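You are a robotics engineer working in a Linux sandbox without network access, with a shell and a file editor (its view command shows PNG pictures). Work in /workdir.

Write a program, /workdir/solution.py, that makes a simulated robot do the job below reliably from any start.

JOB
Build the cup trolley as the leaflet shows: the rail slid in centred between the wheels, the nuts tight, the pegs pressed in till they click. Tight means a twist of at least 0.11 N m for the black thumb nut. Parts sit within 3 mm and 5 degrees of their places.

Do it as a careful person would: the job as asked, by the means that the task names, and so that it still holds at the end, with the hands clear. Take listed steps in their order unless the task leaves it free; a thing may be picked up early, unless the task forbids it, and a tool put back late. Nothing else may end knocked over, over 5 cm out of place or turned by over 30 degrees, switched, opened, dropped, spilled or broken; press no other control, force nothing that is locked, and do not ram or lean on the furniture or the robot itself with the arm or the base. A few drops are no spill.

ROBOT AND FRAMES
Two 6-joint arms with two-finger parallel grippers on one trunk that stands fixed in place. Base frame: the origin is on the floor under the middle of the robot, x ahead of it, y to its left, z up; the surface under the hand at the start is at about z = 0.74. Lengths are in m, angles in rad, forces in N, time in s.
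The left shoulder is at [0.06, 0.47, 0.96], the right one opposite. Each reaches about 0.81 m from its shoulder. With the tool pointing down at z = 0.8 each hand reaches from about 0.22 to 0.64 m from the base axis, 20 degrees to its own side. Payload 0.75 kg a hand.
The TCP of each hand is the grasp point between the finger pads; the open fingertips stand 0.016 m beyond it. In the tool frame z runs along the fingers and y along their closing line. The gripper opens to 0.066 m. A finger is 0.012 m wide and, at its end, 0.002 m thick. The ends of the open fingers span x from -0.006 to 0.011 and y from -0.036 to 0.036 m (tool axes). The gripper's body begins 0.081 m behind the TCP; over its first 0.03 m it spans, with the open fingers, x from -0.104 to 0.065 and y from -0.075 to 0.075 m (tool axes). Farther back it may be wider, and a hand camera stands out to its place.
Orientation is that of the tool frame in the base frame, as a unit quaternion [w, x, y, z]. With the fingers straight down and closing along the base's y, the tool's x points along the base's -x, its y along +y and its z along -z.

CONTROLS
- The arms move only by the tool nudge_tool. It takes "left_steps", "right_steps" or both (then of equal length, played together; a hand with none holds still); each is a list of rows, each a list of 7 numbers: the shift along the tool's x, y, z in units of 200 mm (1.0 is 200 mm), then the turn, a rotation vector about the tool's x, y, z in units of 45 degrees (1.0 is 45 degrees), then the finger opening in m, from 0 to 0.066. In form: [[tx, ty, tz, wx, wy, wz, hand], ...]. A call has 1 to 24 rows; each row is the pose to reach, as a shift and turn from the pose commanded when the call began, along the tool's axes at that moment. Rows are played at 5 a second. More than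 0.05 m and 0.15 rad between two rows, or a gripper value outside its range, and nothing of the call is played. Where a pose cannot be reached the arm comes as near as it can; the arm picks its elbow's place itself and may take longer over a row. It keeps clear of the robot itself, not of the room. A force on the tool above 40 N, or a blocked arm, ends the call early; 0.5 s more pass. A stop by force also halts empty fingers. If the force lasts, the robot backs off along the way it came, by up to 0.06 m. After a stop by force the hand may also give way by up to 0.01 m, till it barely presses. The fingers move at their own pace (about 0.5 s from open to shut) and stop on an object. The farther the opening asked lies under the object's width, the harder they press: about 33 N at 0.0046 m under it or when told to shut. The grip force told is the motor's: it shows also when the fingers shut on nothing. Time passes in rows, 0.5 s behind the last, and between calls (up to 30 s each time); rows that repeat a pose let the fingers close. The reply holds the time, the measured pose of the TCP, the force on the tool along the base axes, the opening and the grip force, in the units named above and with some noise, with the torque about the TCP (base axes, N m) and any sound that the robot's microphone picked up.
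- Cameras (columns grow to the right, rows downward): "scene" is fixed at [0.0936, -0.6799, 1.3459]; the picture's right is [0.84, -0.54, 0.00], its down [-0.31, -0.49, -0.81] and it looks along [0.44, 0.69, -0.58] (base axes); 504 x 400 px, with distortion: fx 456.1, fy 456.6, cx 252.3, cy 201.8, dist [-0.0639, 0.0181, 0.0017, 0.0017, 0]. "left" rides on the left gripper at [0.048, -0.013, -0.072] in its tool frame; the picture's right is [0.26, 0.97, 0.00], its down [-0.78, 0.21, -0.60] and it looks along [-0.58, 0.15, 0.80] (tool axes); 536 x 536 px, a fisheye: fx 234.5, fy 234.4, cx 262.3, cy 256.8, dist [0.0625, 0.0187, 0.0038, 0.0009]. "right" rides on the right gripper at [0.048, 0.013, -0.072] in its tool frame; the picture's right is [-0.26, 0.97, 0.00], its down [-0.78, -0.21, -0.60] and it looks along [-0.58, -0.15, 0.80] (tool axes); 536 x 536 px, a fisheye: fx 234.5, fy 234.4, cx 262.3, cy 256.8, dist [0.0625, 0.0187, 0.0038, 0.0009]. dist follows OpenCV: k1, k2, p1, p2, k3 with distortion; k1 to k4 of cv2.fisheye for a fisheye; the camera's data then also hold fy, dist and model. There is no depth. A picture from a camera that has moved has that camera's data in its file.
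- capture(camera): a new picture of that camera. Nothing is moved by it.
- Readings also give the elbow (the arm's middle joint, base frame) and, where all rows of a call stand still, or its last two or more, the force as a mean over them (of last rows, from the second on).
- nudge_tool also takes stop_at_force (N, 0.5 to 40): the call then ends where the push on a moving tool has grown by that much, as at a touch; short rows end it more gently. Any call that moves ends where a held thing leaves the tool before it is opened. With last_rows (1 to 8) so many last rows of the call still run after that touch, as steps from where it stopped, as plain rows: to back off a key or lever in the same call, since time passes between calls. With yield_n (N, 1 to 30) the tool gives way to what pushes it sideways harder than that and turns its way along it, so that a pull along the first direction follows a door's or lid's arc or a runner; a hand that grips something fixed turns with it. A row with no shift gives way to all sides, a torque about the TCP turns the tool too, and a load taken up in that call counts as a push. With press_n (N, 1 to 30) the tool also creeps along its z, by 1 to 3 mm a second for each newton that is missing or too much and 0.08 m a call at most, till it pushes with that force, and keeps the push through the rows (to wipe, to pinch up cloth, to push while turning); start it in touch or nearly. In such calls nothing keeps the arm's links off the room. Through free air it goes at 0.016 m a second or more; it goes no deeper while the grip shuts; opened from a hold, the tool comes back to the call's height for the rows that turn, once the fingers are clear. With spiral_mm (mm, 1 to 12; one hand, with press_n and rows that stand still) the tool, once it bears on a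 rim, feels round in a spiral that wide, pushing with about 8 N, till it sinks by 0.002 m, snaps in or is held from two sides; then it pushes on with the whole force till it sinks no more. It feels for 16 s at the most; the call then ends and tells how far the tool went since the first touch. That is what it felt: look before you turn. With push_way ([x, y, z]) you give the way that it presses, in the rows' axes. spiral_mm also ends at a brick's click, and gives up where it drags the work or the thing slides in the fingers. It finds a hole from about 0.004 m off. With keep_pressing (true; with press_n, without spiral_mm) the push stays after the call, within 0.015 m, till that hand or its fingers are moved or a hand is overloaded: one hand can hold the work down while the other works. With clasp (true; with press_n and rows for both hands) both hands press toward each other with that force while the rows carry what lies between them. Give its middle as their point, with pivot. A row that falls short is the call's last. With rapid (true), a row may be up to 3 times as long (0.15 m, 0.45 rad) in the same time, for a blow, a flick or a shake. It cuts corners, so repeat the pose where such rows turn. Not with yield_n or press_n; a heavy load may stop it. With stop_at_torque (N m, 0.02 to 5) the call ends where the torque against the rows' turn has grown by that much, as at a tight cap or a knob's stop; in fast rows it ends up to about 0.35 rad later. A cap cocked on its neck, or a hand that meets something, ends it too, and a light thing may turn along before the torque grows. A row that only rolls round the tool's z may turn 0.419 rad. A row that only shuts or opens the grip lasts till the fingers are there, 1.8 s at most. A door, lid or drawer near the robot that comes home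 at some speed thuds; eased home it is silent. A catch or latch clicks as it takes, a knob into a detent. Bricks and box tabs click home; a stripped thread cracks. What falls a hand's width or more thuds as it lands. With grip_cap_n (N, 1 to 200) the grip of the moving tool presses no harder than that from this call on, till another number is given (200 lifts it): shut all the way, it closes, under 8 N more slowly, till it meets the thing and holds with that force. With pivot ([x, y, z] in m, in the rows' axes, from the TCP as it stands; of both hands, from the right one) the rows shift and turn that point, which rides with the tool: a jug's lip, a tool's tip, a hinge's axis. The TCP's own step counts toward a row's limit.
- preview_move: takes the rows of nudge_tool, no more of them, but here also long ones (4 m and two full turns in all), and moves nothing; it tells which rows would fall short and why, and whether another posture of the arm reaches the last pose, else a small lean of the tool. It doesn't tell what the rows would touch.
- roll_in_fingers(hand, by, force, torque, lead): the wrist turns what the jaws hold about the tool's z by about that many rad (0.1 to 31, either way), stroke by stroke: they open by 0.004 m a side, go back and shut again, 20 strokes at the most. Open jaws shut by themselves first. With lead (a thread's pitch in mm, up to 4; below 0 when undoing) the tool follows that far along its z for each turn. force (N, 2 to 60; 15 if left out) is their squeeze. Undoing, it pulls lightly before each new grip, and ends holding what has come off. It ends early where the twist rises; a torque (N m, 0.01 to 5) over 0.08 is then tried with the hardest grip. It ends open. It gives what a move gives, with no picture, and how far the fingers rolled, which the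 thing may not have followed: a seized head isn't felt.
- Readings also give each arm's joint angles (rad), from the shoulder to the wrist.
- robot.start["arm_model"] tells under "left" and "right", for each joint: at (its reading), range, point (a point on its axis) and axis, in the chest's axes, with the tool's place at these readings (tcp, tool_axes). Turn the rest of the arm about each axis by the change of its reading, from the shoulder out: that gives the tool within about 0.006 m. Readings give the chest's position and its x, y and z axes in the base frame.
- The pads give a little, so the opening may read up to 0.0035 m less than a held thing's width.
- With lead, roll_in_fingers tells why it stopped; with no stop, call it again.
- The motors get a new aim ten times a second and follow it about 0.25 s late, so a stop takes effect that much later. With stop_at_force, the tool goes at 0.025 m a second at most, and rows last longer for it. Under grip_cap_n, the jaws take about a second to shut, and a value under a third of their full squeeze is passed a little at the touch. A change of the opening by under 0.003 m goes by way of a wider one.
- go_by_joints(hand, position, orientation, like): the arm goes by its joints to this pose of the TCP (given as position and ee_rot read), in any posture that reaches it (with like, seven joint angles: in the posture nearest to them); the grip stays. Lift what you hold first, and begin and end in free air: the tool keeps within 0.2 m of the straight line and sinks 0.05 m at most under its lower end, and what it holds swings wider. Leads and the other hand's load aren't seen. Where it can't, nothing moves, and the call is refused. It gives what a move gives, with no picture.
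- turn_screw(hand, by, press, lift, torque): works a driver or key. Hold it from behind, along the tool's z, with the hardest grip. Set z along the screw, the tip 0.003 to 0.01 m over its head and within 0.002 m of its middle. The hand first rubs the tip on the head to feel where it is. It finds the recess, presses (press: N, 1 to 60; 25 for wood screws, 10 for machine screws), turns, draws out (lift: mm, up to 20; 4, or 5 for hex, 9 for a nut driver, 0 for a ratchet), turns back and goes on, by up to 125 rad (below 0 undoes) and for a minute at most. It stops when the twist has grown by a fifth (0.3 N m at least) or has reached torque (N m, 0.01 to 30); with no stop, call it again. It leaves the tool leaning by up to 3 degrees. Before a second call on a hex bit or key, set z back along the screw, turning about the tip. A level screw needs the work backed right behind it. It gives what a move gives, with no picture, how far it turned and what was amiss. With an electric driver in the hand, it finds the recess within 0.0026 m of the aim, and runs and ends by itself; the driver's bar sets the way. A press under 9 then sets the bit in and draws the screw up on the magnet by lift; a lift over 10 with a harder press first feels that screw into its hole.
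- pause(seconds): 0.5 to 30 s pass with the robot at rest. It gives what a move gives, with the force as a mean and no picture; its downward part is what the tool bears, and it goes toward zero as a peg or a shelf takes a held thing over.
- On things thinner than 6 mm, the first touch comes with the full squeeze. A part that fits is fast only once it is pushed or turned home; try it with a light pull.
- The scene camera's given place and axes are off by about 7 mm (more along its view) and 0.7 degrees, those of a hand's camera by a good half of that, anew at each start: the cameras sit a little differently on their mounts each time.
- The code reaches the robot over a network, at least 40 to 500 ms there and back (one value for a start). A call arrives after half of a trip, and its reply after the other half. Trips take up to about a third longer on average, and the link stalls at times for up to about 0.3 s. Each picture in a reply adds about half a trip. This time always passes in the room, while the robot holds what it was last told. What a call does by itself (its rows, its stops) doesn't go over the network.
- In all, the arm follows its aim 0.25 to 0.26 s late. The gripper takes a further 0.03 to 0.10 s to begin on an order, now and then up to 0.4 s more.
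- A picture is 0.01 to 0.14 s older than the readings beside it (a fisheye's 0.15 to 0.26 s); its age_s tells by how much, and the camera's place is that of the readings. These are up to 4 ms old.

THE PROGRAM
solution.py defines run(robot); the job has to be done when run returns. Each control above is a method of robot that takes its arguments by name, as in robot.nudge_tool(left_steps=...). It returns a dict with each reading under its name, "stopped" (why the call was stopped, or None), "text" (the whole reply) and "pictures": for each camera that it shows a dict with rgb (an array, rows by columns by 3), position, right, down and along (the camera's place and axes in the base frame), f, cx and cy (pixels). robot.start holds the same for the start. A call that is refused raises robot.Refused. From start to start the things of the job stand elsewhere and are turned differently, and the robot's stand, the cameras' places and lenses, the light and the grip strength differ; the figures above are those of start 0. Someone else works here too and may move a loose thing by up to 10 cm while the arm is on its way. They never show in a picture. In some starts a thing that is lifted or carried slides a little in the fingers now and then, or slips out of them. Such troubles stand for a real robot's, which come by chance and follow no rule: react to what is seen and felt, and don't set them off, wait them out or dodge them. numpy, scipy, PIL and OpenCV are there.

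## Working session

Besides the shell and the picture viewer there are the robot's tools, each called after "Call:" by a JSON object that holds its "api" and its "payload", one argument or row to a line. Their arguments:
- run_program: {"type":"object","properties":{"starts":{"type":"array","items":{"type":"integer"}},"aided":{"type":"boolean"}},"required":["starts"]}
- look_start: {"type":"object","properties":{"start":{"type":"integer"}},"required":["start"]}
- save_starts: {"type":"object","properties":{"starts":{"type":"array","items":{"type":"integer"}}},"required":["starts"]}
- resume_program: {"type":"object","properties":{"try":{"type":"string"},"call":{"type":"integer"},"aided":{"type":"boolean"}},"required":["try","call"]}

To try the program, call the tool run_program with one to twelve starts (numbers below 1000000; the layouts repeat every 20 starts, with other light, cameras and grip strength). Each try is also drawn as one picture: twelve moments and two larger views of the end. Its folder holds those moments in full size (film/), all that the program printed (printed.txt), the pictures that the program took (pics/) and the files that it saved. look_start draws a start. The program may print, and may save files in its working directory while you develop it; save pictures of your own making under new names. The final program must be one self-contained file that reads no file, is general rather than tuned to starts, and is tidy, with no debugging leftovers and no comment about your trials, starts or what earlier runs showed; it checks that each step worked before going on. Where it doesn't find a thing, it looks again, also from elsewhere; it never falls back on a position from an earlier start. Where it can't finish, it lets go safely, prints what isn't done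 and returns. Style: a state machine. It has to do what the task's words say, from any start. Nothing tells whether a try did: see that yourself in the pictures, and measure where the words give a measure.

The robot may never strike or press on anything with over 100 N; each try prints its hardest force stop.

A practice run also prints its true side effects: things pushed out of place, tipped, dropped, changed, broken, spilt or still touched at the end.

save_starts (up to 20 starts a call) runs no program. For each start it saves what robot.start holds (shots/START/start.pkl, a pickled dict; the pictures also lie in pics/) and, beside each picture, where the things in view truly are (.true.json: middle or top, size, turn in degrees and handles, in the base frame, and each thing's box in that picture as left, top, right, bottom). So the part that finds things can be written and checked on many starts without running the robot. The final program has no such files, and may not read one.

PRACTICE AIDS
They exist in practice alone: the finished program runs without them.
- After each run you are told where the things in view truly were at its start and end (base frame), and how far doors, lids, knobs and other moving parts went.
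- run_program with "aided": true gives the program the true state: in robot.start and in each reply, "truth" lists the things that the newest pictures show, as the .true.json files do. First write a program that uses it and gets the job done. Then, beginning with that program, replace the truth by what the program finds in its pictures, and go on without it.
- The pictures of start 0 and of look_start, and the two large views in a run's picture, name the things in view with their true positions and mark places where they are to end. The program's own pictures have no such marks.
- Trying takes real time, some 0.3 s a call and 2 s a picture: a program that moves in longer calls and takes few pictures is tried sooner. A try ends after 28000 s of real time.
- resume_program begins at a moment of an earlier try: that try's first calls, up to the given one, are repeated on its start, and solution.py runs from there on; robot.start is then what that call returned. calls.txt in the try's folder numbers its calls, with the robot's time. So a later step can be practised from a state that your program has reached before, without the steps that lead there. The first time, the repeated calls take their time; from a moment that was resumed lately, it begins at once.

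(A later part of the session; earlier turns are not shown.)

```bash
cd /workdir; cat src/job.py
```

```text
from hands import *


# ---------------------------------------------------------------- the job

STUD_TIP, SHOULDER, DECK_TOP, BOSS_TOP, PIN_TOUCH = MM * np.array([56, 38, 50, 62, 43])
PIN, WHEELBASE = 7 * MM, 112 * MM
PIN_FIT = {"depth": 1.7 * MM, "push": 2.2, "test": 4.5}
PITCH, FREE_RUN, STROKE, TIGHT = 1 * MM, 36.0, 2.8, 0.11
PATIENCE, MOST_STEPS = 7, 150


def leans(part):
    return part.pose[2, 2] < np.cos(8 * DEG)


def lies_flat(part):
    return part.pose[2, 3] < TABLE + 3 * MM and not leans(part)


class Job(Hands):
    """The steps of the leaflet as states; each does one part and names the next state."""

    def __init__(self, robot):
        super().__init__(robot)
        self.state, self.steps = "survey", 0
        self.plate, self.station, self.way = None, None, None
        self.history = []  # dev
        self.troubles, self.loose_nut, self.turned, self.unclicked = [], None, 0.0, 0

    def step(self):
        """Runs the present state; a trouble leads to recovery, and too many without progress to giving up."""
        try:
            self.state, self.steps = getattr(self, self.state)(), self.steps + 1
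        except (Trouble, ValueError, IndexError) as trouble:
            print(f"{self.state}: {trouble}")
            import traceback; isinstance(trouble, Trouble) or print(traceback.format_exc()); self.history.append(self.state)  # dev
            self.troubles.append(self.state)
            self.state = "recover"
        if self.state != "done" and (len(self.troubles) > PATIENCE or self.steps > MOST_STEPS):
            self.state = self.give_up()

    # -- what the steps share

    def reserved(self):
        if self.plate.has("rail"):
            return stand(self.plate.pose, 0.02)
        return np.vstack([stand(self.station, 0.02), lane(self.station, 0.01), track(self.way, 0.01)])

    def free_seats(self, kind, spots):
        taken = self.plate.has(kind)
        return [frame(spot + SEAT[kind] * MM * UP) for spot in spots if all(norm(spot[:2] - T[:2, 3]) > 0.01 for T in taken)]

    def build_in(self, kind, seat):
        self.plate.join(kind, seat)
        self.lost, self.troubles = None, []

    def fetch(self, parts, seat, tilts=TILTS):
        """Picks up the part that is easiest to take to a seat, by way of a stop on the table if it is far or leans."""
        parts = [part for part in parts if not lies_flat(part)] or parts
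        for _ in range(3):
            goal, things = self.plate.pose @ seat, self.things()
            move, part = min(((best_move(part, goal, things, tilts), part) for part in parts), key=lambda o: o[0].cost)
            move = Move(np.inf) if leans(part) else move
            if move.cost > 12:
                cost, first, stopping = min((best_stop(part, goal, things, self.ground, self.reserved(), tilts) + (part,)
                                             for part in parts), key=lambda o: o[0])
                if cost + 4 < move.cost:
                    self.shift(stopping, first)
                    continue
            if np.isfinite(move.cost):
                arm = self.pick(part, move)
                return arm, frame(seat[:3, 3], self.plate.pose[:3, :3].T @ move.goal[:3, :3])
        raise Trouble(f"no way to bring the {parts[0].kind}")

    def over(self, arm, seat, height, base=None):
        """The tool's pose that holds its part over a seat on the trolley or another base, at a height above the table."""
        return (base or self.plate).pose @ raised(seat, height - seat[2, 3]) @ inv(arm.grasp)

    def see(self, arm, base=None):
        """A look at the trolley or another base, which must be about where it was."""
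        base = base or self.plate
        view = self.look(arm, base)
        if view.support.get(base, 0) < 0.4:
            raise Trouble(f"the {base.kind} isn't where it was")
        return view

    def align(self, arm, target, base=None):
        """Looks and corrects till the held part is where it should be, as the trolley stands."""
        for _ in range(3):
            self.see(arm, base)
            off = norm(gap(arm.tool, target())[:2])
            self.body.reach(arm, target())
            if off < 4 * MM:
                break

    def work_in(self, arm, at, rim, radius, swing=0.0, depth=2.5 * MM, push=3.2, test=2.0):
        """Lowers the held part past a rim; while it bears on that, moves it about under a light push. Tells if it sank."""
        def sunk():
            print(f"   sunk {-gap(at(rim), arm.tool)[2] / MM:.1f}", gap(at(rim), arm.tool)[:2] / MM)  # dev
            return gap(at(rim), arm.tool)[2] < -depth

        way = line(arm.tool, at(rim + 3 * MM), 2.5 * MM) + line(at(rim + 3 * MM), at(rim - 2 * MM), 0.8 * MM)
        self.body.press(arm, way + way[-1:] * 3, np.r_[np.zeros(len(way)), np.linspace(test / 3, test, 3)])
        for size in (1, 2):
            if sunk():
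                return True
            way = twisted(wiggled(at(rim - MM), size * radius), (at(rim) @ arm.grasp)[:3, 3], size * swing)
            self.body.press(arm, way + [at(rim - 2 * MM)], [push] * len(way) + [max(push, test)])
        return sunk()

    def enter(self, arm, at, rim, radius, base=None, **options):
        """Works the held part in past a rim; where it doesn't go, lifts it and takes new aim."""
        for _ in range(4):
            if self.work_in(arm, at, rim, radius, **options):
                return
            self.body.go(arm, at(rim + 5 * MM), 0.004)
            self.align(arm, lambda: at(rim + 4 * MM), base)
        raise Trouble(f"the {arm.held.kind} doesn't go in")

    def face_station(self, part):
        """Names that end of a long part its front which points more the station's way."""
        if abs(wrapped(yaw_of(part.pose) - yaw_of(self.station))) > np.pi / 2:
            part.turn_round()
            self.world.add(part, (2 * MM, 2 * MM, 2 * DEG))

    def stands_well(self):
        """Whether the trolley can be built where the plate stands."""
        plate = self.plate
        return station_strain(plate.pose, 0) < station_strain(self.station, 8 * MM) + 5 \
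            and not in_the_way([plate.pose], plate.pose, self.world.parts, 4 * MM)

    def right_way_round(self, view, seat):
        """The deck's seat, turned so that its peg holes lie as a view shows them."""
        return max((seat, seat @ frame(R=rot_z(np.pi))),
                   key=lambda place: Outline(view, Part("deck", self.plate.pose @ place), self.world.parts).support())

    def find_on(self, view, kind, seat, most):
        """Looks for a part on its seat or up to a height over it; gives the support and how far it lies from the seat."""
        fits = []
        for z in np.arange(0, most + MM, 2 * MM):
            part = Part("spacer top" if kind == "spacer" else kind, self.plate.pose @ raised(seat, z))
            support = fit_alone([view], part, self.world.parts, part.pose, np.r_[0.5, 0.5, 2, 1, 1, 1] * MM, (4, 3, 2, 2))
            fits.append((support, gap(self.plate.pose @ seat, part.pose)[:3]))
        return max(fits, key=lambda fit: fit[0] - 150 * norm(fit[1][:2]))

    # -- the states

    def survey(self):
        """Finds every part that isn't built in yet; looks again from elsewhere while one is missing."""
        world, views = self.world, []
        trolley = [self.plate] if self.plate and self.plate.joined else []
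        built = [kind for part in trolley for kind in ["plate"] + [joined for joined, _ in part.joined]]
        wanted = {kind: count - built.count(kind) for kind, count in COUNT.items()}
        for aside in ASIDES:
            views += self.look_round(aside)
            self.ground = survey(world, views, wanted, trolley, self.misses)
            missing = [kind for kind, count in wanted.items() if len(world.of_kind(kind)) < count]
            if not missing:
                break
            print("missing", missing)  # dev
        else:
            self.lost = Part(missing[0], self.plate.pose) if trolley else None
            raise Trouble("can't find the " + ", ".join(missing))
        self.plate = world.of_kind("plate")[0]
        if self.plate.has("rail"):
            return "nuts" if self.plate.has("deck") else "centre_rail"
        if not (trolley and self.stands_well()):
            self.station = choose_station(self.plate, world, self.ground)
            self.way = [self.station]
        return "set_plate"

    def recover(self):
        """Frees the hands after a trouble."""
        for arm in self.arms.values():
            if arm.held:
                self.put_aside(arm)
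            elif arm.tool[2, 3] < TABLE + 0.1:
                self.body.grip(arm, min(max(arm.width + 0.008, 0.029), OPEN), 2)
                self.body.lift(arm, 0.05)
        if self.lost and self.lost is self.plate:
            if not self.plate.joined:
                self.world.remove(self.plate)
            self.lost = None
        return "search" if self.lost else "survey"

    def put_aside(self, arm):
        """Sets down what a hand holds: a peg in its holder, other parts where there is room, failing that where they are."""
        part = arm.held
        if part is self.plate:
            self.leave(arm)
        elif not self.holds(arm, part.kind) or self.troubles[-2:] == ["recover"] * 2:
            self.let_go(arm)
        elif part.kind == "peg" and self.troubles[-1] != "recover":
            self.return_peg(arm)
        else:
            self.body.lift(arm, 0.03, 0.008)
            part.pose = arm.tool @ arm.grasp
            places = [(cost + 20 * norm(place[:2, 3] - part.xy) + strain(arm.hand, place @ inv(arm.grasp)), place)
                      for place, cost in free_places(part, self.things(), self.ground, self.reserved())]
            if not places:
                raise Trouble(f"there is no room for the {part.kind}")
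            self.put(arm, min(places, key=lambda offer: offer[0])[1])

    def search(self):
        """Looks for a lost part round the place where it left the fingers; it may have fallen on its seat."""
        part, plate, self.lost = self.lost, self.plate, None
        broken_off = [state for state in self.troubles if state not in ("recover", "search")][-1]
        if part in self.world.parts:
            self.world.remove(part)
        views = self.look_closely(part.xy, plate)
        support, place = hunt(views, part, self.world.parts), inv(plate.pose) @ part.pose
        print(f"   hunt {part.kind} {support:.2f}", place[:3, 3] / MM, turn_of(place[:3, :3]) / DEG)  # dev
        if support < 0.36 or part.pose[2, 2] < np.cos(50 * DEG):
            return "survey"
        if not self.take_as_seated(part.kind, place, views[0]):
            if lies_flat(part):
                part.pose = on_table(*part.xy, yaw_of(part.pose))
            self.world.add(part, (2 * MM, 2 * MM, 2 * DEG))
        return broken_off

    def take_as_seated(self, kind, place, view):
        """Builds in a part that was found at a place on the trolley, if that is its seat; a nut may be just on its stud."""
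        spots = STUDS if kind in ("spacer", "wheel", "nut") else [place[:3, 3] * (kind == "rail", 0, 0)]
        for seat in self.free_seats(kind, spots):
            off = place[:3, 3] - seat[:3, 3]
            if kind != "peg" and norm(off[:2]) < 3 * MM and -4 * MM < off[2] < (9 if spots is STUDS else 3) * MM \
                    and (kind in ROUND or abs(place[1, 0]) < 0.05 and abs(seat[0, 3]) < 0.05):
                self.build_in(kind, self.right_way_round(view, seat) if kind == "deck" else seat)
                if kind == "nut":
                    arms = sorted(self.arms.values(), key=lambda arm: norm((self.plate.pose @ seat)[:3, 3] - shoulder(arm.hand)))
                    self.loose_nut, self.turned = (arms[0], seat), 0.0
                return True
        return False

    def return_peg(self, arm):
        holder, pegs = self.world.of_kind("holder")[0], self.world.of_kind("peg")
        seats = [frame((x, 0, 0), rot_z(turn)) for x in PEG_ROW for turn in HEADINGS
                 if all(norm(apply(holder.pose, (x, 0, 0))[:2] - peg.xy) > 0.01 for peg in pegs)]
        points = hand_points(opening_for("peg"))
        seat = min(seats, key=lambda seat: stance_cost(arm.hand, [self.over(arm, seat, 0, holder)], points, self.things())[0])
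        at = partial(self.over, arm, seat, base=holder)
        self.travel(arm, at(PIN + 15 * MM))
        self.align(arm, lambda: at(PIN + 4 * MM), holder)
        self.enter(arm, at, PIN, 0.9 * MM, holder, **PIN_FIT)
        self.body.go(arm, at(0), 0.002, free=False)
        self.leave(arm)

    def set_plate(self):
        """Slides the plate to the station; in stages, if no hand can hold it all the way."""
        plate = self.plate
        self.face_station(plate)
        if self.stands_well():
            self.station, self.way = plate.pose, [plate.pose]
            return "spacers"
        way = best_way(plate.pose, self.station, self.world.parts, self.ground, 13 * MM)[1]
        if way is None:
            raise Trouble("the peg holder is in the way")
        self.way, offers = way, []
        if in_the_way(way, self.station, self.world.parts, 13 * MM):
            return "clear"
        for k in range(3):
            stage = way[:len(way) - k * len(way) // 3]
            move = best_move(plate, stage[-1], self.things())
            if move.hand and all(self.arms[move.hand].reaches(T @ move.grasp) for T in stage):
                offers.append((move.cost + (-3 if move.grip == "axle" else 6) * k, move, stage))
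        if not offers:
            raise Trouble("no way to move the plate")
        self.slide(plate, *min(offers, key=lambda offer: offer[0])[1:])
        return "set_plate"

    def clear(self):
        """Moves aside a part that lies where the trolley is to be built."""
        blocking = in_the_way(self.way, self.station, self.world.parts, 13 * MM)
        offers = [best_stop(part, raised(self.station, 0.04), self.things(), self.ground, self.reserved(),
                            TILTS[:1] if part.kind == "nut" else TILTS) + (part,) for part in blocking]
        _, move, part = min(offers, key=lambda offer: offer[0])
        self.shift(part, move)
        return "set_plate"

    def spacers(self):
        return "spacers" if self.slip_on("spacer") else "wheels"

    def wheels(self):
        return "wheels" if self.slip_on("wheel") else "rail"

    def slip_on(self, kind):
        """Puts a spacer or a wheel on the next axle; tells whether there was one."""
        seats = self.free_seats(kind, STUDS)
        if not seats:
            return False
        arm, seat = self.fetch(self.world.of_kind(kind), seats[0])
        at = partial(self.over, arm, seat)
        self.travel(arm, at(STUD_TIP + 12 * MM))
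        self.align(arm, lambda: at(STUD_TIP + 5 * MM))
        self.enter(arm, at, STUD_TIP, 1.3 * MM, push=2.2)
        self.enter(arm, at, SHOULDER, 1.1 * MM, swing=6 * DEG)
        self.body.go(arm, at(seat[2, 3] + 2 * MM), 0.004, free=False)
< truncated lines 299-317 >
... self.body, self.plate, self.world.of_kind("rail")[0]
        self.face_station(rail)
        arm, seat = self.fetch([rail], frame((RAIL_START, 0, SEAT["rail"] * MM)), [self.feed_tilt()])

        def at(front, lift):
            slope = (lift - 0.7 * MM) / (front + WHEELBASE / 2) if front > 0 else 0
            return plate.pose @ frame((front, 0, seat[2, 3] + lift), rot_y(-slope)) @ frame((-0.11, 0, 0)) @ inv(arm.grasp)

        self.travel(arm, at(RAIL_START + 0.11, 15 * MM))
        self.align(arm, lambda: at(RAIL_START + 0.11, 3 * MM))
        try:
            for pair in (-WHEELBASE / 2, WHEELBASE / 2):
                self.pass_wheels(arm, at, pair)
            body.go(arm, at(WHEELBASE / 2 + 13 * MM, 0), 0.003, free=False)
        except Trouble:
            body.go(arm, at(RAIL_START + 0.11, MM), 0.006, free=False)
            raise
        self.build_in("rail", frame(((inv(plate.pose) @ self.let_go(arm).pose)[0, 3], 0, seat[2, 3])))
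        return "centre_rail"

    def pass_wheels(self, arm, at, pair):
        """Brings the rail's front to a pair of wheels from a little above, at other heights if need be, and between them."""
        for lift in MM * np.array([0, 2.5, -2, 4.5, -3.5, 0]):
            self.body.go(arm, at(pair - 15 * MM, lift + 2 * MM), 0.006, free=pair < 0)
            self.align(arm, lambda: at(pair - 14 * MM, lift + 2 * MM))
            before = self.plate.pose  # dev
            fronts = np.arange(-13, 7, 1.2)
            lifts = np.interp(fronts, (-9, -5, 0), (lift + 2 * MM, lift - MM, lift / 2 + 0.5 * MM))
            self.body.follow(arm, [at(pair + front * MM, z) for front, z in zip(fronts, lifts)], free=False)
            self.see(arm)
            front = apply(inv(self.plate.pose) @ arm.held.pose, (0.11, 0, 0))[0]
            print(f"   pair {(front - pair) / MM:.1f}", gap(before, self.plate.pose)[:2] / MM)  # dev
            if front > pair - 3.5 * MM:
                return
        raise Trouble("the rail doesn't go between the wheels")

    def rail_offset(self, view):
        """How far the rail lies from the middle, by its ends in a view."""
        plate = self.plate
        seat = plate.take_off("rail")
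        rail = Part("rail", plate.pose @ seat)
        support = fit_alone([view], rail, [plate], plate.pose, (10 * MM, 0.3 * MM, 0.3 * MM, 1e-4, 1e-4, 1e-4), (12, 8, 5, 3, 2, 2))
        offset = apply(inv(plate.pose), rail.pose[:3, 3])[0]
        plate.join("rail", frame((offset, 0, seat[2, 3])))
        print(f"   rail {support:.2f} {offset / MM:.1f}")  # dev
        return offset

    def centre_rail(self):
        """Takes the rail by its end and moves it to the middle."""
        body, plate, arm, tilt = self.body, self.plate, self.use("right"), self.feed_tilt()

        def at(offset):
            return grasp_pose("rail", apply(plate.pose, (offset - 0.098, 0, SEAT["rail"] * MM)), yaw_of(plate.pose), tilt)

        body.retrack(arm)
        self.travel(arm, raised(at(plate.has("rail")[0][0, 3]), 0.035), opening_for("rail"))
        for near_enough in MM * np.array([1.3, 1.3, 1.5, 1.8, 2, 2]):
            offset = self.rail_offset(self.see(arm))
            if abs(offset) < near_enough:
                return "pad" if len(plate.has("nut")) == len(STUDS) else "deck"
            body.go(arm, at(offset), 0.007)
            body.reach(arm, at(offset))
            body.grip(arm, 0, 2)
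            start, shift = arm.tool, -offset - np.sign(offset) * 0.7 * MM
            body.go(arm, nudged(start, np.r_[shift * plate.pose[:3, 0], 0, 0, 0]), 0.004, free=False)
            offset += gap(start, arm.tool)[:3] @ plate.pose[:3, 0]
            plate.join("rail", frame((offset, 0, plate.take_off("rail")[2, 3])))
            body.grip(arm, opening_for("rail"), 2)
            body.lift(arm, 0.035)
        raise Trouble("the rail doesn't stay in the middle")

    def vantages(self, arm, view, T):
        """Poses beside T, first those from which the camera sees most of the trolley past the held part."""
        offers = []
        for far in (0.065, 0.085):
            for way in np.arange(12) * 30 * DEG:
                aside = nudged(T, np.r_[rot_z(way)[:, 0] * far, 0, 0, 0])
                view.pose, arm.held.pose = aside @ arm.calibration.mount, aside @ arm.grasp
                outline = Outline(view, self.plate, self.world.parts + [arm.held])
                if len(outline.P) > 20 and np.isfinite(strain(arm.hand, aside)):
                    W = apply(self.plate.pose, outline.P)
                    g = view.pull(W, outline.project()[1])
                    J = np.c_[g[:, :2], np.cross(W - self.plate.pose[:3, 3], g)[:, 2] / 0.06]
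                    load = 1 + 4 * ramp(norm(aside[:2, 3] - shoulder(arm.hand)[:2]), 0.595, 0.625)
                    offers.append((load * far * np.trace(np.linalg.inv(J.T @ J + np.eye(3))), aside))
        return [aside for _, aside in sorted(offers, key=lambda offer: offer[0])]

    def deck(self):
        """Lowers the deck onto the studs, aiming by a view from aside, as it hides them from above."""
        body, plate = self.body, self.plate
        if plate.has("deck"):
            return "nuts"
        arm, seat = self.fetch(self.world.of_kind("deck"), frame(SEAT["deck"] * MM * UP))
        at = partial(self.over, arm, seat)
        view = self.look(arm)
        for choice, check in ((0, True), (0, False), (3, True), (3, False), (6, True), (6, False)):
            self.travel(arm, self.vantages(arm, view, at(STUD_TIP + 12 * MM))[:choice + 1][-1])
            self.see(arm)
            body.go(arm, at(STUD_TIP + 7 * MM), 0.012)
            if check:
                self.look(arm)
            body.reach(arm, at(STUD_TIP + 4 * MM))
            if self.work_in(arm, at, STUD_TIP, 1.5 * MM, 1 * DEG):
                body.go(arm, at(SHOULDER), 0.002, free=False)
                print("   down", gap(at(SHOULDER), arm.tool)[:3] / MM)  # dev
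            self.look(arm)
            if arm.held.pose[2, 3] < TABLE + SHOULDER + 6 * MM:
                break
            body.go(arm, at(STUD_TIP + 12 * MM), 0.006)
        else:
            raise Trouble("the deck doesn't go onto the studs")
        self.let_go(arm)
        plate.join("deck", seat)
        view = self.look(arm, plate)
        plate.take_off("deck")
        support, off = self.find_on(view, "deck", seat, 4 * MM)
        print(f"   deck {support:.2f}", off / MM)  # dev
        if support < 0.5 or off[2] > 3 * MM:
            raise Trouble("the deck doesn't lie on its seat")
        self.build_in("deck", self.right_way_round(view, seat))
        return "nuts"

    def nuts(self):
        """Sets a nut on the next stud and gives it a first turn."""
        if self.loose_nut:
            return "tighten"
        seats = self.free_seats("nut", STUDS)
        if not seats:
            return "pad" if self.plate.has("pad") else "centre_rail"
        arm, seat = self.fetch(self.world.of_kind("nut"), seats[0], TILTS[:1])

        def at(height, twist):
            turn = arm.calibration.reading(self.over(arm, seat, height))[5] - twist
            return self.over(arm, seat @ frame(R=rot_z(turn)), height)

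        self.travel(arm, at(STUD_TIP + 12 * MM, 0.3 - STROKE))
        self.align(arm, lambda: at(STUD_TIP + 4 * MM, 0.1 - STROKE))
        twists = np.arange(0.2 - STROKE, STROKE - 0.1, 0.13)
        depths = 1.3 * np.arange(len(twists)) - 3.5
        self.body.press(arm, [at(STUD_TIP - MM * min(depth, 2), twist) for depth, twist in zip(depths, twists)],
                        2.2 * ramp(depths, 2, 5))
        arm.held, self.loose_nut, self.turned = None, (arm, seat), twists[-1] - twists[0]
        self.plate.join("nut", raised(seat, 5 * MM))
        return "tighten"

    def tighten(self):
        """Screws the loose nut down stroke by stroke, near its seat in short steps, till it resists three fresh grips."""
        if not self.loose_nut:
            return "nuts"
        body, plate, (arm, seat), firm = self.body, self.plate, self.loose_nut, 0

        def at(height):
            T = grasp_pose("nut", apply(plate.pose, (seat[0, 3], seat[1, 3], height - MM)), 0, 0)
            return T @ frame(R=rot_z(-STROKE - arm.calibration.reading(T)[5]))

        if norm(gap(arm.tool, at(STUD_TIP))[:3]) > 0.015:
            body.retrack(self.use(arm.hand))
            self.travel(arm, at(STUD_TIP + 0.02), 0.029)
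        for _ in range(20):
            body.grip(arm, 0.029)
            if firm == 3:
                body.lift(arm, 0.04)
                self.loose_nut, self.troubles = None, []
                return "nuts"
            body.roll(arm, -STROKE)
            view = self.see(arm)
            plate.take_off("nut")
            support, off = self.find_on(view, "nut", seat, 6 * MM)
            print(f"   nut {support:.2f}", off / MM, gap(arm.tool, at(seat[2, 3] + off[2]))[:3] / MM, end=" ")  # dev
            if support < 0.4:
                self.loose_nut, self.lost = None, Part("nut", plate.pose @ seat)
                raise Trouble("the nut isn't on its stud")
            plate.join("nut", raised(seat, off[2] * (not firm)))
            body.reach(arm, at(seat[2, 3] + off[2]), 0.7 * MM, 1.5 * MM, 3)
            body.grip(arm, 0)
            if self.holds(arm, "nut"):
                if off[2] > 4.8 * MM:
                    body.press(arm, [arm.tool], [2.2])
                free = min(FREE_RUN - self.turned, 2 * np.pi * (off[2] - 0.8 * MM) / PITCH)
                firm += self.turn_nut(arm, free) and (off[2] < 1.6 * MM or self.turned > FREE_RUN)
                self.turned += arm.q[5] + STROKE
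                print(f"turned {self.turned:.1f}", end="")  # dev
            print()  # dev
        raise Trouble("the nut doesn't get tight")

    def turn_nut(self, arm, free):
        """One stroke, fast as far as the nut surely runs free; tells whether it ended at a twist that is tight."""
        if free > 0.5:
            self.body.roll(arm, min(STROKE, arm.aim[5] + free), rest=0)
            print(f"[{free:.1f}] {arm.twist:.2f}", end=" ")  # dev
        while arm.aim[5] < STROKE - 0.01 and self.holds(arm, "nut"):
            self.body.roll(arm, min(STROKE, arm.aim[5] + 0.35), rest=0)
            print(f"{arm.twist:.2f}", end=" ")  # dev
            if arm.twist > TIGHT + 0.01:
                return True
        return False

    def pad(self):
        """Sets the cork pad over the deck's boss."""
        if self.plate.has("pad"):
            return "pegs"
        arm, seat = self.fetch(self.world.of_kind("pad"), frame(SEAT["pad"] * MM * UP))
        at = partial(self.over, arm, seat)
        self.travel(arm, at(BOSS_TOP + 15 * MM))
        self.align(arm, lambda: at(BOSS_TOP + 5 * MM))
        self.enter(arm, at, BOSS_TOP, 1.5 * MM)
        self.body.go(arm, at(DECK_TOP - 2 * MM), 0.002, free=False)
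        print("   down", gap(at(DECK_TOP), arm.tool)[:3] / MM)  # dev
        if gap(at(DECK_TOP), arm.tool)[2] > 2 * MM:
            self.body.press(arm, wiggled(at(DECK_TOP), MM), 5)
        self.let_go(arm)
        support, off = self.find_on(self.see(arm), "pad", seat, 12 * MM)
        print(f"   pad {support:.2f}", off / MM)  # dev
        if support < 0.45 or off[2] > 3 * MM:
            raise Trouble("the pad doesn't lie on the deck")
        self.build_in("pad", seat)
        return "pegs"

    def pegs(self):
        """Stands a peg in the next hole and presses it in."""
        body, plate = self.body, self.plate
        seats = self.free_seats("peg", PEG_HOLES @ plate.has("deck")[0][:3, :3].T)
        if not seats:
            return "finish"
        arm, seat = self.fetch(self.world.of_kind("peg"), seats[0])
        at = partial(self.over, arm, seat)
        self.travel(arm, at(PIN_TOUCH + 15 * MM))
        body.clicked = False
        for _ in range(4):
            self.align(arm, lambda: at(PIN_TOUCH + 4 * MM))
            self.enter(arm, at, PIN_TOUCH, 0.9 * MM, **PIN_FIT)
            if self.press_home(arm, at):
                break
            body.go(arm, at(PIN_TOUCH + 5 * MM), 0.004)
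        else:
            raise Trouble("the peg doesn't find its hole")
        body.go(arm, at(seat[2, 3]), free=False)
        self.let_go(arm)
        self.build_in("peg", seat)
        if not body.clicked:
            self.unclicked += 1
        view = self.see(arm)  # dev
        plate.take_off("peg")  # dev
        print("   lean", self.lean_of([view], seat))  # dev
        plate.join("peg", seat)  # dev
        return "pegs"

    def press_home(self, arm, at):
        """Sets the held peg upright and presses it, ever harder, till it clicks; tells whether it is in its hole."""
        body = self.body
        if not body.clicked:
            self.see(arm)
        for force in range(4, 25, 2):
            if body.clicked:
                break
            aim = at(gap(at(0), arm.tool)[2] - 2 * MM)
            way = [aim] * 2 if force < 16 else wiggled(aim, 0.5 * MM)
            body.press(arm, way, [force - 1] + [force] * (len(way) - 1))
            print("   press", force, gap(at(0), arm.tool)[:3] / MM)  # dev
            if force > 5 and gap(at(PIN_TOUCH), arm.tool)[2] > -2 * MM and not body.clicked:
                return False
        return True

    def lean_of(self, views, seat):  # dev
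        mouth = self.plate.pose @ frame((seat[0, 3], seat[1, 3], DECK_TOP))  # dev
        peg, fits = Part("peg", mouth), []  # dev
        for lean in bench_grid((-9, -9), (10, 10), 4.5).reshape(-1, 2) * DEG:  # dev
            peg.pose = mouth @ frame(R=spin(np.r_[lean, 0])) @ frame((0, 0, seat[2, 3] - DECK_TOP))  # dev
            support = fit_alone(views, peg, self.world.parts, peg.pose @ frame((0, 0, DECK_TOP - seat[2, 3])), (0.3 * MM, 0.3 * MM, 0.3 * MM, 5 * DEG, 5 * DEG, 1e-4), (5, 3, 2))  # dev
            fits.append((round(support, 2), np.cross(UP, peg.pose[:3, 2])[:2] / DEG))  # dev
        return max(fits, key=lambda fit: fit[0])  # dev

    def finish(self):
        """Takes the hands clear."""
        for arm in self.arms.values():
            self.park(arm)
        print(f"not done: {self.unclicked} of the pegs didn't click" if self.unclicked else "the trolley is built")
        return "done"

    def give_up(self):
        """Lets go safely, and tells what isn't done."""
        for arm in self.arms.values():
            for release in (self.put_aside, self.let_go):
                with suppress(Trouble):
                    if arm.held:
                        release(arm)
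            with suppress(Trouble):
                self.body.grip(arm, max(arm.opening, 0.029), 2)
                self.park(arm)
        left = [f"{COUNT[kind] - built} x {kind}" for kind in SEAT
                for built in [len(self.plate.has(kind)) if self.plate else 0] if built < COUNT[kind]]
        print("not done:", ", ".join(left + ["tightening a nut"] * bool(self.loose_nut)) or "taking the hands clear")
        return "done"


def run(robot):
    job = Job(robot)
    while job.state != "done":
        job.step()
```

```bash
cd /workdir; sed -n 290,320p src/job.py; cat src/cam.py; cat src/det.py
```

```text
        if not seats:
            return False
        arm, seat = self.fetch(self.world.of_kind(kind), seats[0])
        at = partial(self.over, arm, seat)
        self.travel(arm, at(STUD_TIP + 12 * MM))
        self.align(arm, lambda: at(STUD_TIP + 5 * MM))
        self.enter(arm, at, STUD_TIP, 1.3 * MM, push=2.2)
        self.enter(arm, at, SHOULDER, 1.1 * MM, swing=6 * DEG)
        self.body.go(arm, at(seat[2, 3] + 2 * MM), 0.004, free=False)
        print("   down", gap(at(seat[2, 3]), arm.tool)[:3] / MM)  # dev
        self.let_go(arm)
        support, off = self.find_on(self.see(arm), kind, seat, 8 * MM)
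        print(f"   seat {support:.2f}", off / MM)  # dev
        if support < 0.55 or off[2] > 3 * MM:
            raise Trouble(f"the {kind} isn't on its seat")
        self.build_in(kind, seat)
        return True

    def feed_tilt(self):
        return min(TILTS[:4], key=lambda tilt: [feed_strain(self.plate.pose, tilt, margin) for margin in (6 * MM, 0)])

    def rail(self):
        """Slides the rail in till it lies in both pairs of wheels; draws it out again if that fails."""
        if self.plate.has("rail"):
            return "centre_rail"
        if not self.stands_well():
            return "survey"
        body, plate, rail = self.body, self.plate, self.world.of_kind("rail")[0]
        self.face_station(rail)
        arm, seat = self.fetch([rail], frame((RAIL_START, 0, SEAT["rail"] * MM)), [self.feed_tilt()])

from kit import *


# ---------------------------------------------------------------- pictures

SIDE = {"left": 1, "right": -1}
OPEN = 0.066

FINGER_EDGES = MM * np.array([
    [[-0.60, -0.07, 15.64], [-25.41, 6.70, -53.14]], [[9.10, 0.09, 15.52], [-0.60, -0.07, 15.64]],
    [[9.12, 2.57, 14.94], [18.41, 22.00, -31.09]], [[2.95, 1.86, -1.55], [-16.00, 6.98, -54.48]],
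    [[2.94, 2.08, -3.18], [11.09, 6.18, -44.78]], [[-18.08, 7.64, -59.06], [-18.10, 7.64, -70.94]]])
FINGER_HULLS = [
    MM * np.array([[-0.6, 0, 15.6], [9.1, 0, 15.6], [9.1, 2.6, 15], [-0.6, 2.6, 15], [20, 25, -38.5],
                   [20, 4.7, -38.5], [-25.4, 6.7, -53], [-25.4, 9, -53], [-23, 7.5, -59], [20, 25, -59]]),
    MM * np.array([[x, y, z] for y in (5.5, 25) for x, z in (
        (20, -38.5), (24.5, -41), (27.5, -45.5), (27.5, -52), (20.5, -71), (-18, -71))])]
SLIDE_HULL = MM * np.array([[x, y, z] for x in (-40, 21) for y in (-60, 60) for z in (-71, -85)])


def both_fingers(P, opening):
    return [(P + [0, opening / 2, 0]) * [1, s, 1] for s in (-1, 1)]


def nominal_mount(hand):
    """Where a hand's camera is meant to sit in the tool frame."""
    s = -SIDE[hand]
    axes = [[-0.2566 * s, -0.7766, -0.5755], [0.9665, -0.2062 * s, -0.1526 * s], [0, -0.5954, 0.8034]]
    return frame([0.0485, 0.0129 * s, -0.0722], Rotation.from_matrix(axes).as_matrix())


class View:
    """A hand camera's picture, with its fisheye lens and its pose."""

    def __init__(self, picture):
        self.rgb = np.asarray(picture["rgb"])[..., :3].astype(np.float32)
        self.focal = np.array([picture["f"], picture.get("fy", picture["f"])])
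        self.centre = np.array([picture["cx"], picture["cy"]])
        self.dist = np.array(picture["dist"], float)
        axes = np.array([picture["right"], picture["down"], picture["along"]]).T
        self.pose = frame(picture["position"], Rotation.from_matrix(axes).as_matrix())
        smooth = cv2.GaussianBlur(self.rgb, (0, 0), 0.6)
        self.slope = [cv2.Scharr(smooth, cv2.CV_32F, *d) / 32 for d in ((1, 0), (0, 1))]
        self.clear = np.ones(self.rgb.shape[:2], np.uint8)

    def lens(self, C):
        """Pixels of points given in the camera's frame."""
        k, r = self.dist, np.maximum(np.hypot(C[..., 0], C[..., 1]), 1e-12)
        a = np.arctan2(r, C[..., 2])
        b = np.minimum(a * a, 2.5)
        scale = a * (1 + b * (k[0] + b * (k[1] + b * (k[2] + b * k[3])))) / r
        return C[..., :2] * scale[..., None] * self.focal + self.centre

    def pixels(self, P):
        return self.lens(apply(inv(self.pose), P))

    def project(self, seen, P, T):
        """Pixels and normals of edge points, whose frame the camera sees at a given pose."""
        px = self.lens(apply(seen, P))
        along = unit(self.lens(apply(seen, P + 1e-4 * T)) - px)
        return px, np.c_[-along[:, 1], along[:, 0]]

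    def pull(self, P, normal):
        """How far pixels move along their normals when points move along the base axes."""
        px = self.pixels(P)
        return np.stack([np.sum((self.pixels(P + d) - px) * normal, 1) for d in 1e-5 * np.eye(3)], 1) / 1e-5

    @staticmethod
    def sample(image, px):
        shape, flat = np.shape(px)[:-1], np.asarray(px, np.float32).reshape(-1, 2)
        padded = np.r_[flat, np.zeros((256 - len(flat) % 256, 2), np.float32)]
        out = cv2.remap(image, padded.reshape(-1, 256, 2), None, cv2.INTER_LINEAR)
        return out.reshape((-1,) + image.shape[2:])[:len(flat)].reshape(shape + image.shape[2:])

    def shows(self, px):
        return self.sample(self.clear, px) > 0

    def contrast(self, px, normal):
        """How fast the colour changes across an edge."""
        g = self.sample(self.slope[0], px) * normal[..., :1] + self.sample(self.slope[1], px) * normal[..., 1:]
        return np.sqrt(np.mean(g * g, -1))

    def edge_offsets(self, px, normal, reach):
        """How far along its normal each point finds an edge, and how strong that is."""
        s = np.arange(-reach - 0.5, reach + 0.51, 0.5)
        c = self.contrast(px[:, None] + s[:, None] * normal[:, None], normal[:, None])
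        peak = (c[:, 1:-1] >= c[:, :-2]) & (c[:, 1:-1] >= c[:, 2:])
        k = 1 + np.argmax(peak * c[:, 1:-1] * np.exp(-(s[1:-1] / reach) ** 2), 1)
        a, b, d = (c[np.arange(len(c)), k + i] for i in (-1, 0, 1))
        return s[k] + np.clip(0.25 * (a - d) / np.minimum(a - 2 * b + d, -1e-6), -0.5, 0.5), b * peak.any(1)

    def on_edges(self, px, normal):
        """How well each point lies on an edge, from 0 to 1."""
        offset, strength = self.edge_offsets(px, normal, 2)
        return ramp(strength, 1.5, 4) * ramp(np.abs(offset), 1.4, 0.7)

    def mask_hand(self, mount, opening):
        """Marks which pixels look past the hand."""
        clear = np.zeros(self.rgb.shape[:2], np.uint8)
        cv2.circle(clear, tuple(int(c) for c in self.centre), 293, 1, -1)
        for hull in [h for piece in FINGER_HULLS for h in both_fingers(piece, opening)] + [SLIDE_HULL]:
            C = apply(inv(mount), hull)
            C[:, 2] = np.maximum(C[:, 2], MM)
            C = unit(C[cv2.convexHull((C[:, :2] / C[:, 2:]).astype(np.float32), returnPoints=False)[:, 0]])
            rim = np.vstack([segment(p, q, 40)[0] for p, q in zip(C, np.roll(C, -1, 0))])
            cv2.fillPoly(clear, [np.round(self.lens(rim)).astype(np.int32)], 0)
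        self.clear = cv2.erode(clear, cv2.getStructuringElement(cv2.MORPH_ELLIPSE, (7, 7)), borderValue=0)

    def unmask(self, p, radius):
        """Marks a ball that stands before the fingers as seen."""
        size = self.focal[0] * radius / norm(p - self.pose[:3, 3])
        cv2.circle(self.clear, tuple(int(round(c)) for c in self.pixels(p)), int(size) + 3, 1, -1)

    def strike_out(self, px):
        """Takes the edges at some pixels out of the picture."""
        keep = np.ones(self.clear.shape, np.float32)
        for p in np.round(px).astype(int).tolist():
            cv2.circle(keep, p, 2, 0, -1)
        self.slope = [slope * keep[..., None] for slope in self.slope]


def fit_mount(views, nominal):
    """The camera's true place on the hand: of several fits to the outlines of the open fingers, the one that suits both."""
    lines = [segment(p + 0.05 * (q - p), q - 0.15 * (q - p), 6 + int(norm(q - p) / (3 * MM)))
             for edges in both_fingers(FINGER_EDGES, OPEN) for p, q in edges]
    P, T = (np.vstack([line[k] for line in lines]) for k in (0, 1))
    prior = np.diag(1 / np.array([2 * MM, 2 * MM, 4.7 * MM] + [0.25 * DEG] * 3) ** 2)

    def project(x):
        return views[0].project(inv(nominal @ moved(x)), P, T)

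    def refined(x):
        for reach in (9, 7, 5, 4, 3, 2, 2, 2):
            px, normal = project(x)
            J = np.array([np.sum((project(x + d)[0] - px) * normal, 1) for d in 1e-5 * np.eye(6)]).T / 1e-5
            H, b = prior.copy(), -prior @ x
            for view in views:
                offset, strength = view.edge_offsets(px, normal, reach)
                w = 3 * np.minimum(strength / 8, 1) ** 2 / (1 + (4 * offset / reach) ** 2) / len(views)
                H, b = H + J.T @ (w[:, None] * J), b + J.T @ (w * offset)
            x = x + np.linalg.solve(H, b)
        return x

    def support(x):
        return np.mean([view.on_edges(*project(x)) for view in views], 0).reshape(2, -1).mean(1).min()

    def contrasts(shifts):
        px, normal = views[0].lens(apply(inv(nominal), P) - shifts[:, None]), project(np.zeros(6))[1]
        return sum(np.sqrt(view.contrast(px, normal)).sum(1) for view in views)

    side = np.arange(-12, 12.1, 0.75)
    shifts = MM * np.stack(np.meshgrid(side, side, 2 * side), -1).reshape(-1, 3)
    scores, starts = np.concatenate([contrasts(some) for some in np.array_split(shifts, 30)]), [np.zeros(6)]
    for _ in range(12):
        starts.append(np.r_[shifts[scores.argmax()], 0, 0, 0])
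        scores[norm(shifts - starts[-1][:3]) < 3 * MM] = 0
    return nominal @ moved(max(map(refined, starts), key=support))
from cam import *


# ---------------------------------------------------------------- finding parts by colour

BENCH = np.array([(0.16, -0.60), (0.80, 0.52)])
CELL = 2 * MM
LOOKS = {  # outline in mm, height of its widest face in mm, turns to try
    "nut": ((19.5, 19.5), 13, 0), "spacer": ((17, 17), 9, 0), "wheel": ((36, 36), 9, 0), "pad": ((56, 56), 16, 0),
    "deck": ((150, 102), 9, 24), "plate": ((150, 84), 9, 24), "rail": ((220, 20), 16, 48), "holder": ((100, 38), 13, 24)}


def bench_grid(low=BENCH[0], high=BENCH[1], cell=CELL):
    return np.dstack(np.meshgrid(*[np.arange(a, b, cell) for a, b in zip(low, high)], indexing="ij"))


def at_height(xy, z):
    return np.concatenate([xy, np.full(xy.shape[:-1] + (1,), TABLE + z)], -1)


def colours(view):
    """Per pixel: lightness, warmth and yellowness, each measured from the bare table's."""
    L = np.log(cv2.GaussianBlur(view.rgb, (0, 0), 0.7) + 12)
    F = np.dstack([L[..., 1], L[..., 0] - L[..., 2], L[..., 1] - (L[..., 0] + L[..., 2]) / 2])
    px = view.pixels(at_height(bench_grid((0.28, -0.36), (0.62, 0.34), 8 * MM), 0))
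    table = view.sample(F, px[view.shows(px)])
    base = np.median(table, 0)
    for _ in range(3):
        like = np.all(np.abs(table - base) < (0.8, 0.06, 0.025), 1)
        base = np.median(table[like], 0) if like.sum() > 20 else base
    small, clear = F[2::4, 2::4], view.clear[2::4, 2::4] > 0
    bare = (clear & np.all(np.abs(small - base) < (0.45, 0.05, 0.02), -1)).astype(np.float32)
    local = (cv2.GaussianBlur(small * bare[..., None], (0, 0), 9) + 0.01 * base) / (
        cv2.GaussianBlur(bare, (0, 0), 9)[..., None] + 0.01)
    return F - cv2.resize(local.astype(np.float32), F.shape[1::-1])


def classes(colour):
    """How much colours look like each of the materials on the table."""
    light, warm, yellow = np.moveaxis(colour, -1, 0)
    return dict(
        table=ramp(np.abs(warm + 0.005), 0.085, 0.045) * ramp(light, -1.2, -0.8),
        tape=ramp(yellow, 0.04, 0.1),
        grey=ramp(warm, -0.04, -0.09) * ramp(warm, -0.55, -0.4),
        dark=ramp(light, -0.22, -0.48) * ramp(warm, -0.02, -0.08) * ramp(warm, -0.55, -0.4),
        dim=ramp(light, 0.1, -0.3),
        light=ramp(light, -0.15, 0.1),
        blue=ramp(warm, -0.3, -0.5),
        wood=ramp(warm, 0.1, 0.25) * ramp(yellow, 0.12, 0.07) * ramp(yellow, -0.1, -0.04),
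        yellow=ramp(warm, 0.2, 0.35) * ramp(yellow, 0.06, 0.12))


def band(size, yaw, inner, outer, cell):
    """A kernel over what lies between two margins round an outline (mm)."""
    step = cell / MM
    n = int(((max(size) if yaw is None else np.hypot(*size)) / 2 + outer) / step) + 1
    g = np.dstack(np.meshgrid(*[np.arange(-n, n + 1) * step] * 2, indexing="ij"))
    d = norm(g) - size[0] / 2 if yaw is None else np.max(np.abs(g @ rot_z(yaw)[:2, :2]) - np.array(size) / 2, -1)
    k = ramp(d, inner - step / 2, inner + step / 2) * ramp(d, outer + step / 2, outer - step / 2)
    return (k / k.sum()).astype(np.float32)


class Plan:
    """A view's colours laid out as maps of level planes over the table."""

    def __init__(self, view, low=BENCH[0], high=BENCH[1]):
        self.view, self.xy, self.levels = view, bench_grid(low, high), {}

    def level(self, mm):
        if mm not in self.levels:
            view = self.view
            C = apply(inv(view.pose), at_height(self.xy, mm * MM)).astype(np.float32)
            px = view.lens(C)
            sharp = np.sum(C * C, -1) < 0.8 * (view.pose[2, 3] - TABLE)
            self.levels[mm] = dict(classes(view.sample(view.colours, px)), seen=1.0 * (view.shows(px) & sharp))
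        return self.levels[mm]

    def tests(self, kind):
        """What a kind of part shows within and round its outline: (map, inner margin, outer margin)."""
        low, top = self.level(0), self.level(LOOKS[kind][1])
        bare = np.max([np.maximum(m["table"], m["tape"]) for m in (low, top)], 0)
        if kind == "nut":
            return [(top["dark"], -6, -2), (bare, 2.5, 7)]
        if kind == "spacer":
            return [(top["grey"] * (1 - 0.8 * top["dark"]), -3, -1), (bare, 3, 7)]
        if kind == "wheel":
            return [(top["grey"], -12, -4), (top["light"], -6, -2), (bare, 3, 7)]
        if kind == "pad":
            return [(top["wood"], -99, -2), (1 - top["wood"] * low["wood"], 2, 8), (bare, 3, 8)]
        if kind == "deck":
            return [(top["blue"], -99, -2), (top["blue"], -10, -2), (1 - top["blue"] * low["blue"], 2, 8)]
        if kind == "plate":
            body = np.maximum(top["grey"] * (0.6 + 0.4 * top["dim"]), top["dark"])
            return [(body, -99, -2), (body, -8, -2), (bare, 3, 9)]
        if kind == "rail":
            return [(top["grey"] * (1 - 0.6 * top["dark"]), -99, -2), (bare, 2, 9)]
        return [(np.maximum(top["wood"], 0.9 * top["yellow"]), -99, -2), (bare, 3, 9)]

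    def find(self, kind, least):
        """Places where a kind of part shows, as (score, pose), the best first."""
        size, height, turns = LOOKS[kind]
        skip = 2 if turns else 1

        def thinned(image):
            return cv2.blur(image.astype(np.float32), (2 * skip - 1,) * 2)[::skip, ::skip]

        seen = self.level(height)["seen"]
        tests = [(thinned(values * seen), inner, outer) for values, inner, outer in self.tests(kind)]
        seen, xy = thinned(seen), self.xy[::skip, ::skip]
        yaws = np.arange(turns) * np.pi / turns if turns else [None]
        scores = np.ones((len(yaws),) + seen.shape, np.float32)
        for score, yaw in zip(scores, yaws):
            for values, inner, outer in tests:
                k = band(size, yaw, inner, outer, CELL * skip)
                mean, part = (cv2.filter2D(m, -1, k, borderType=cv2.BORDER_CONSTANT) for m in (values, seen))
                score *= mean / np.maximum(part, 0.7)
                if score.max() < 0.8 * least:
                    break
        score, found = scores.max(0), []
        while score.max() > least and len(found) < 12:
            at = np.unravel_index(score.argmax(), score.shape)
            away = norm(xy - xy[at])
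            w = np.maximum(score - 0.85 * score[at], 0) * (away < 6 * MM * skip)
            x, y = np.tensordot(w, xy, 2) / w.sum()
            found.append((float(score[at]), on_table(x, y, yaws[scores[:, at[0], at[1]].argmax()] or 0.0)))
            score[away < 0.9 * max(size) * MM] = 0
        return found
```

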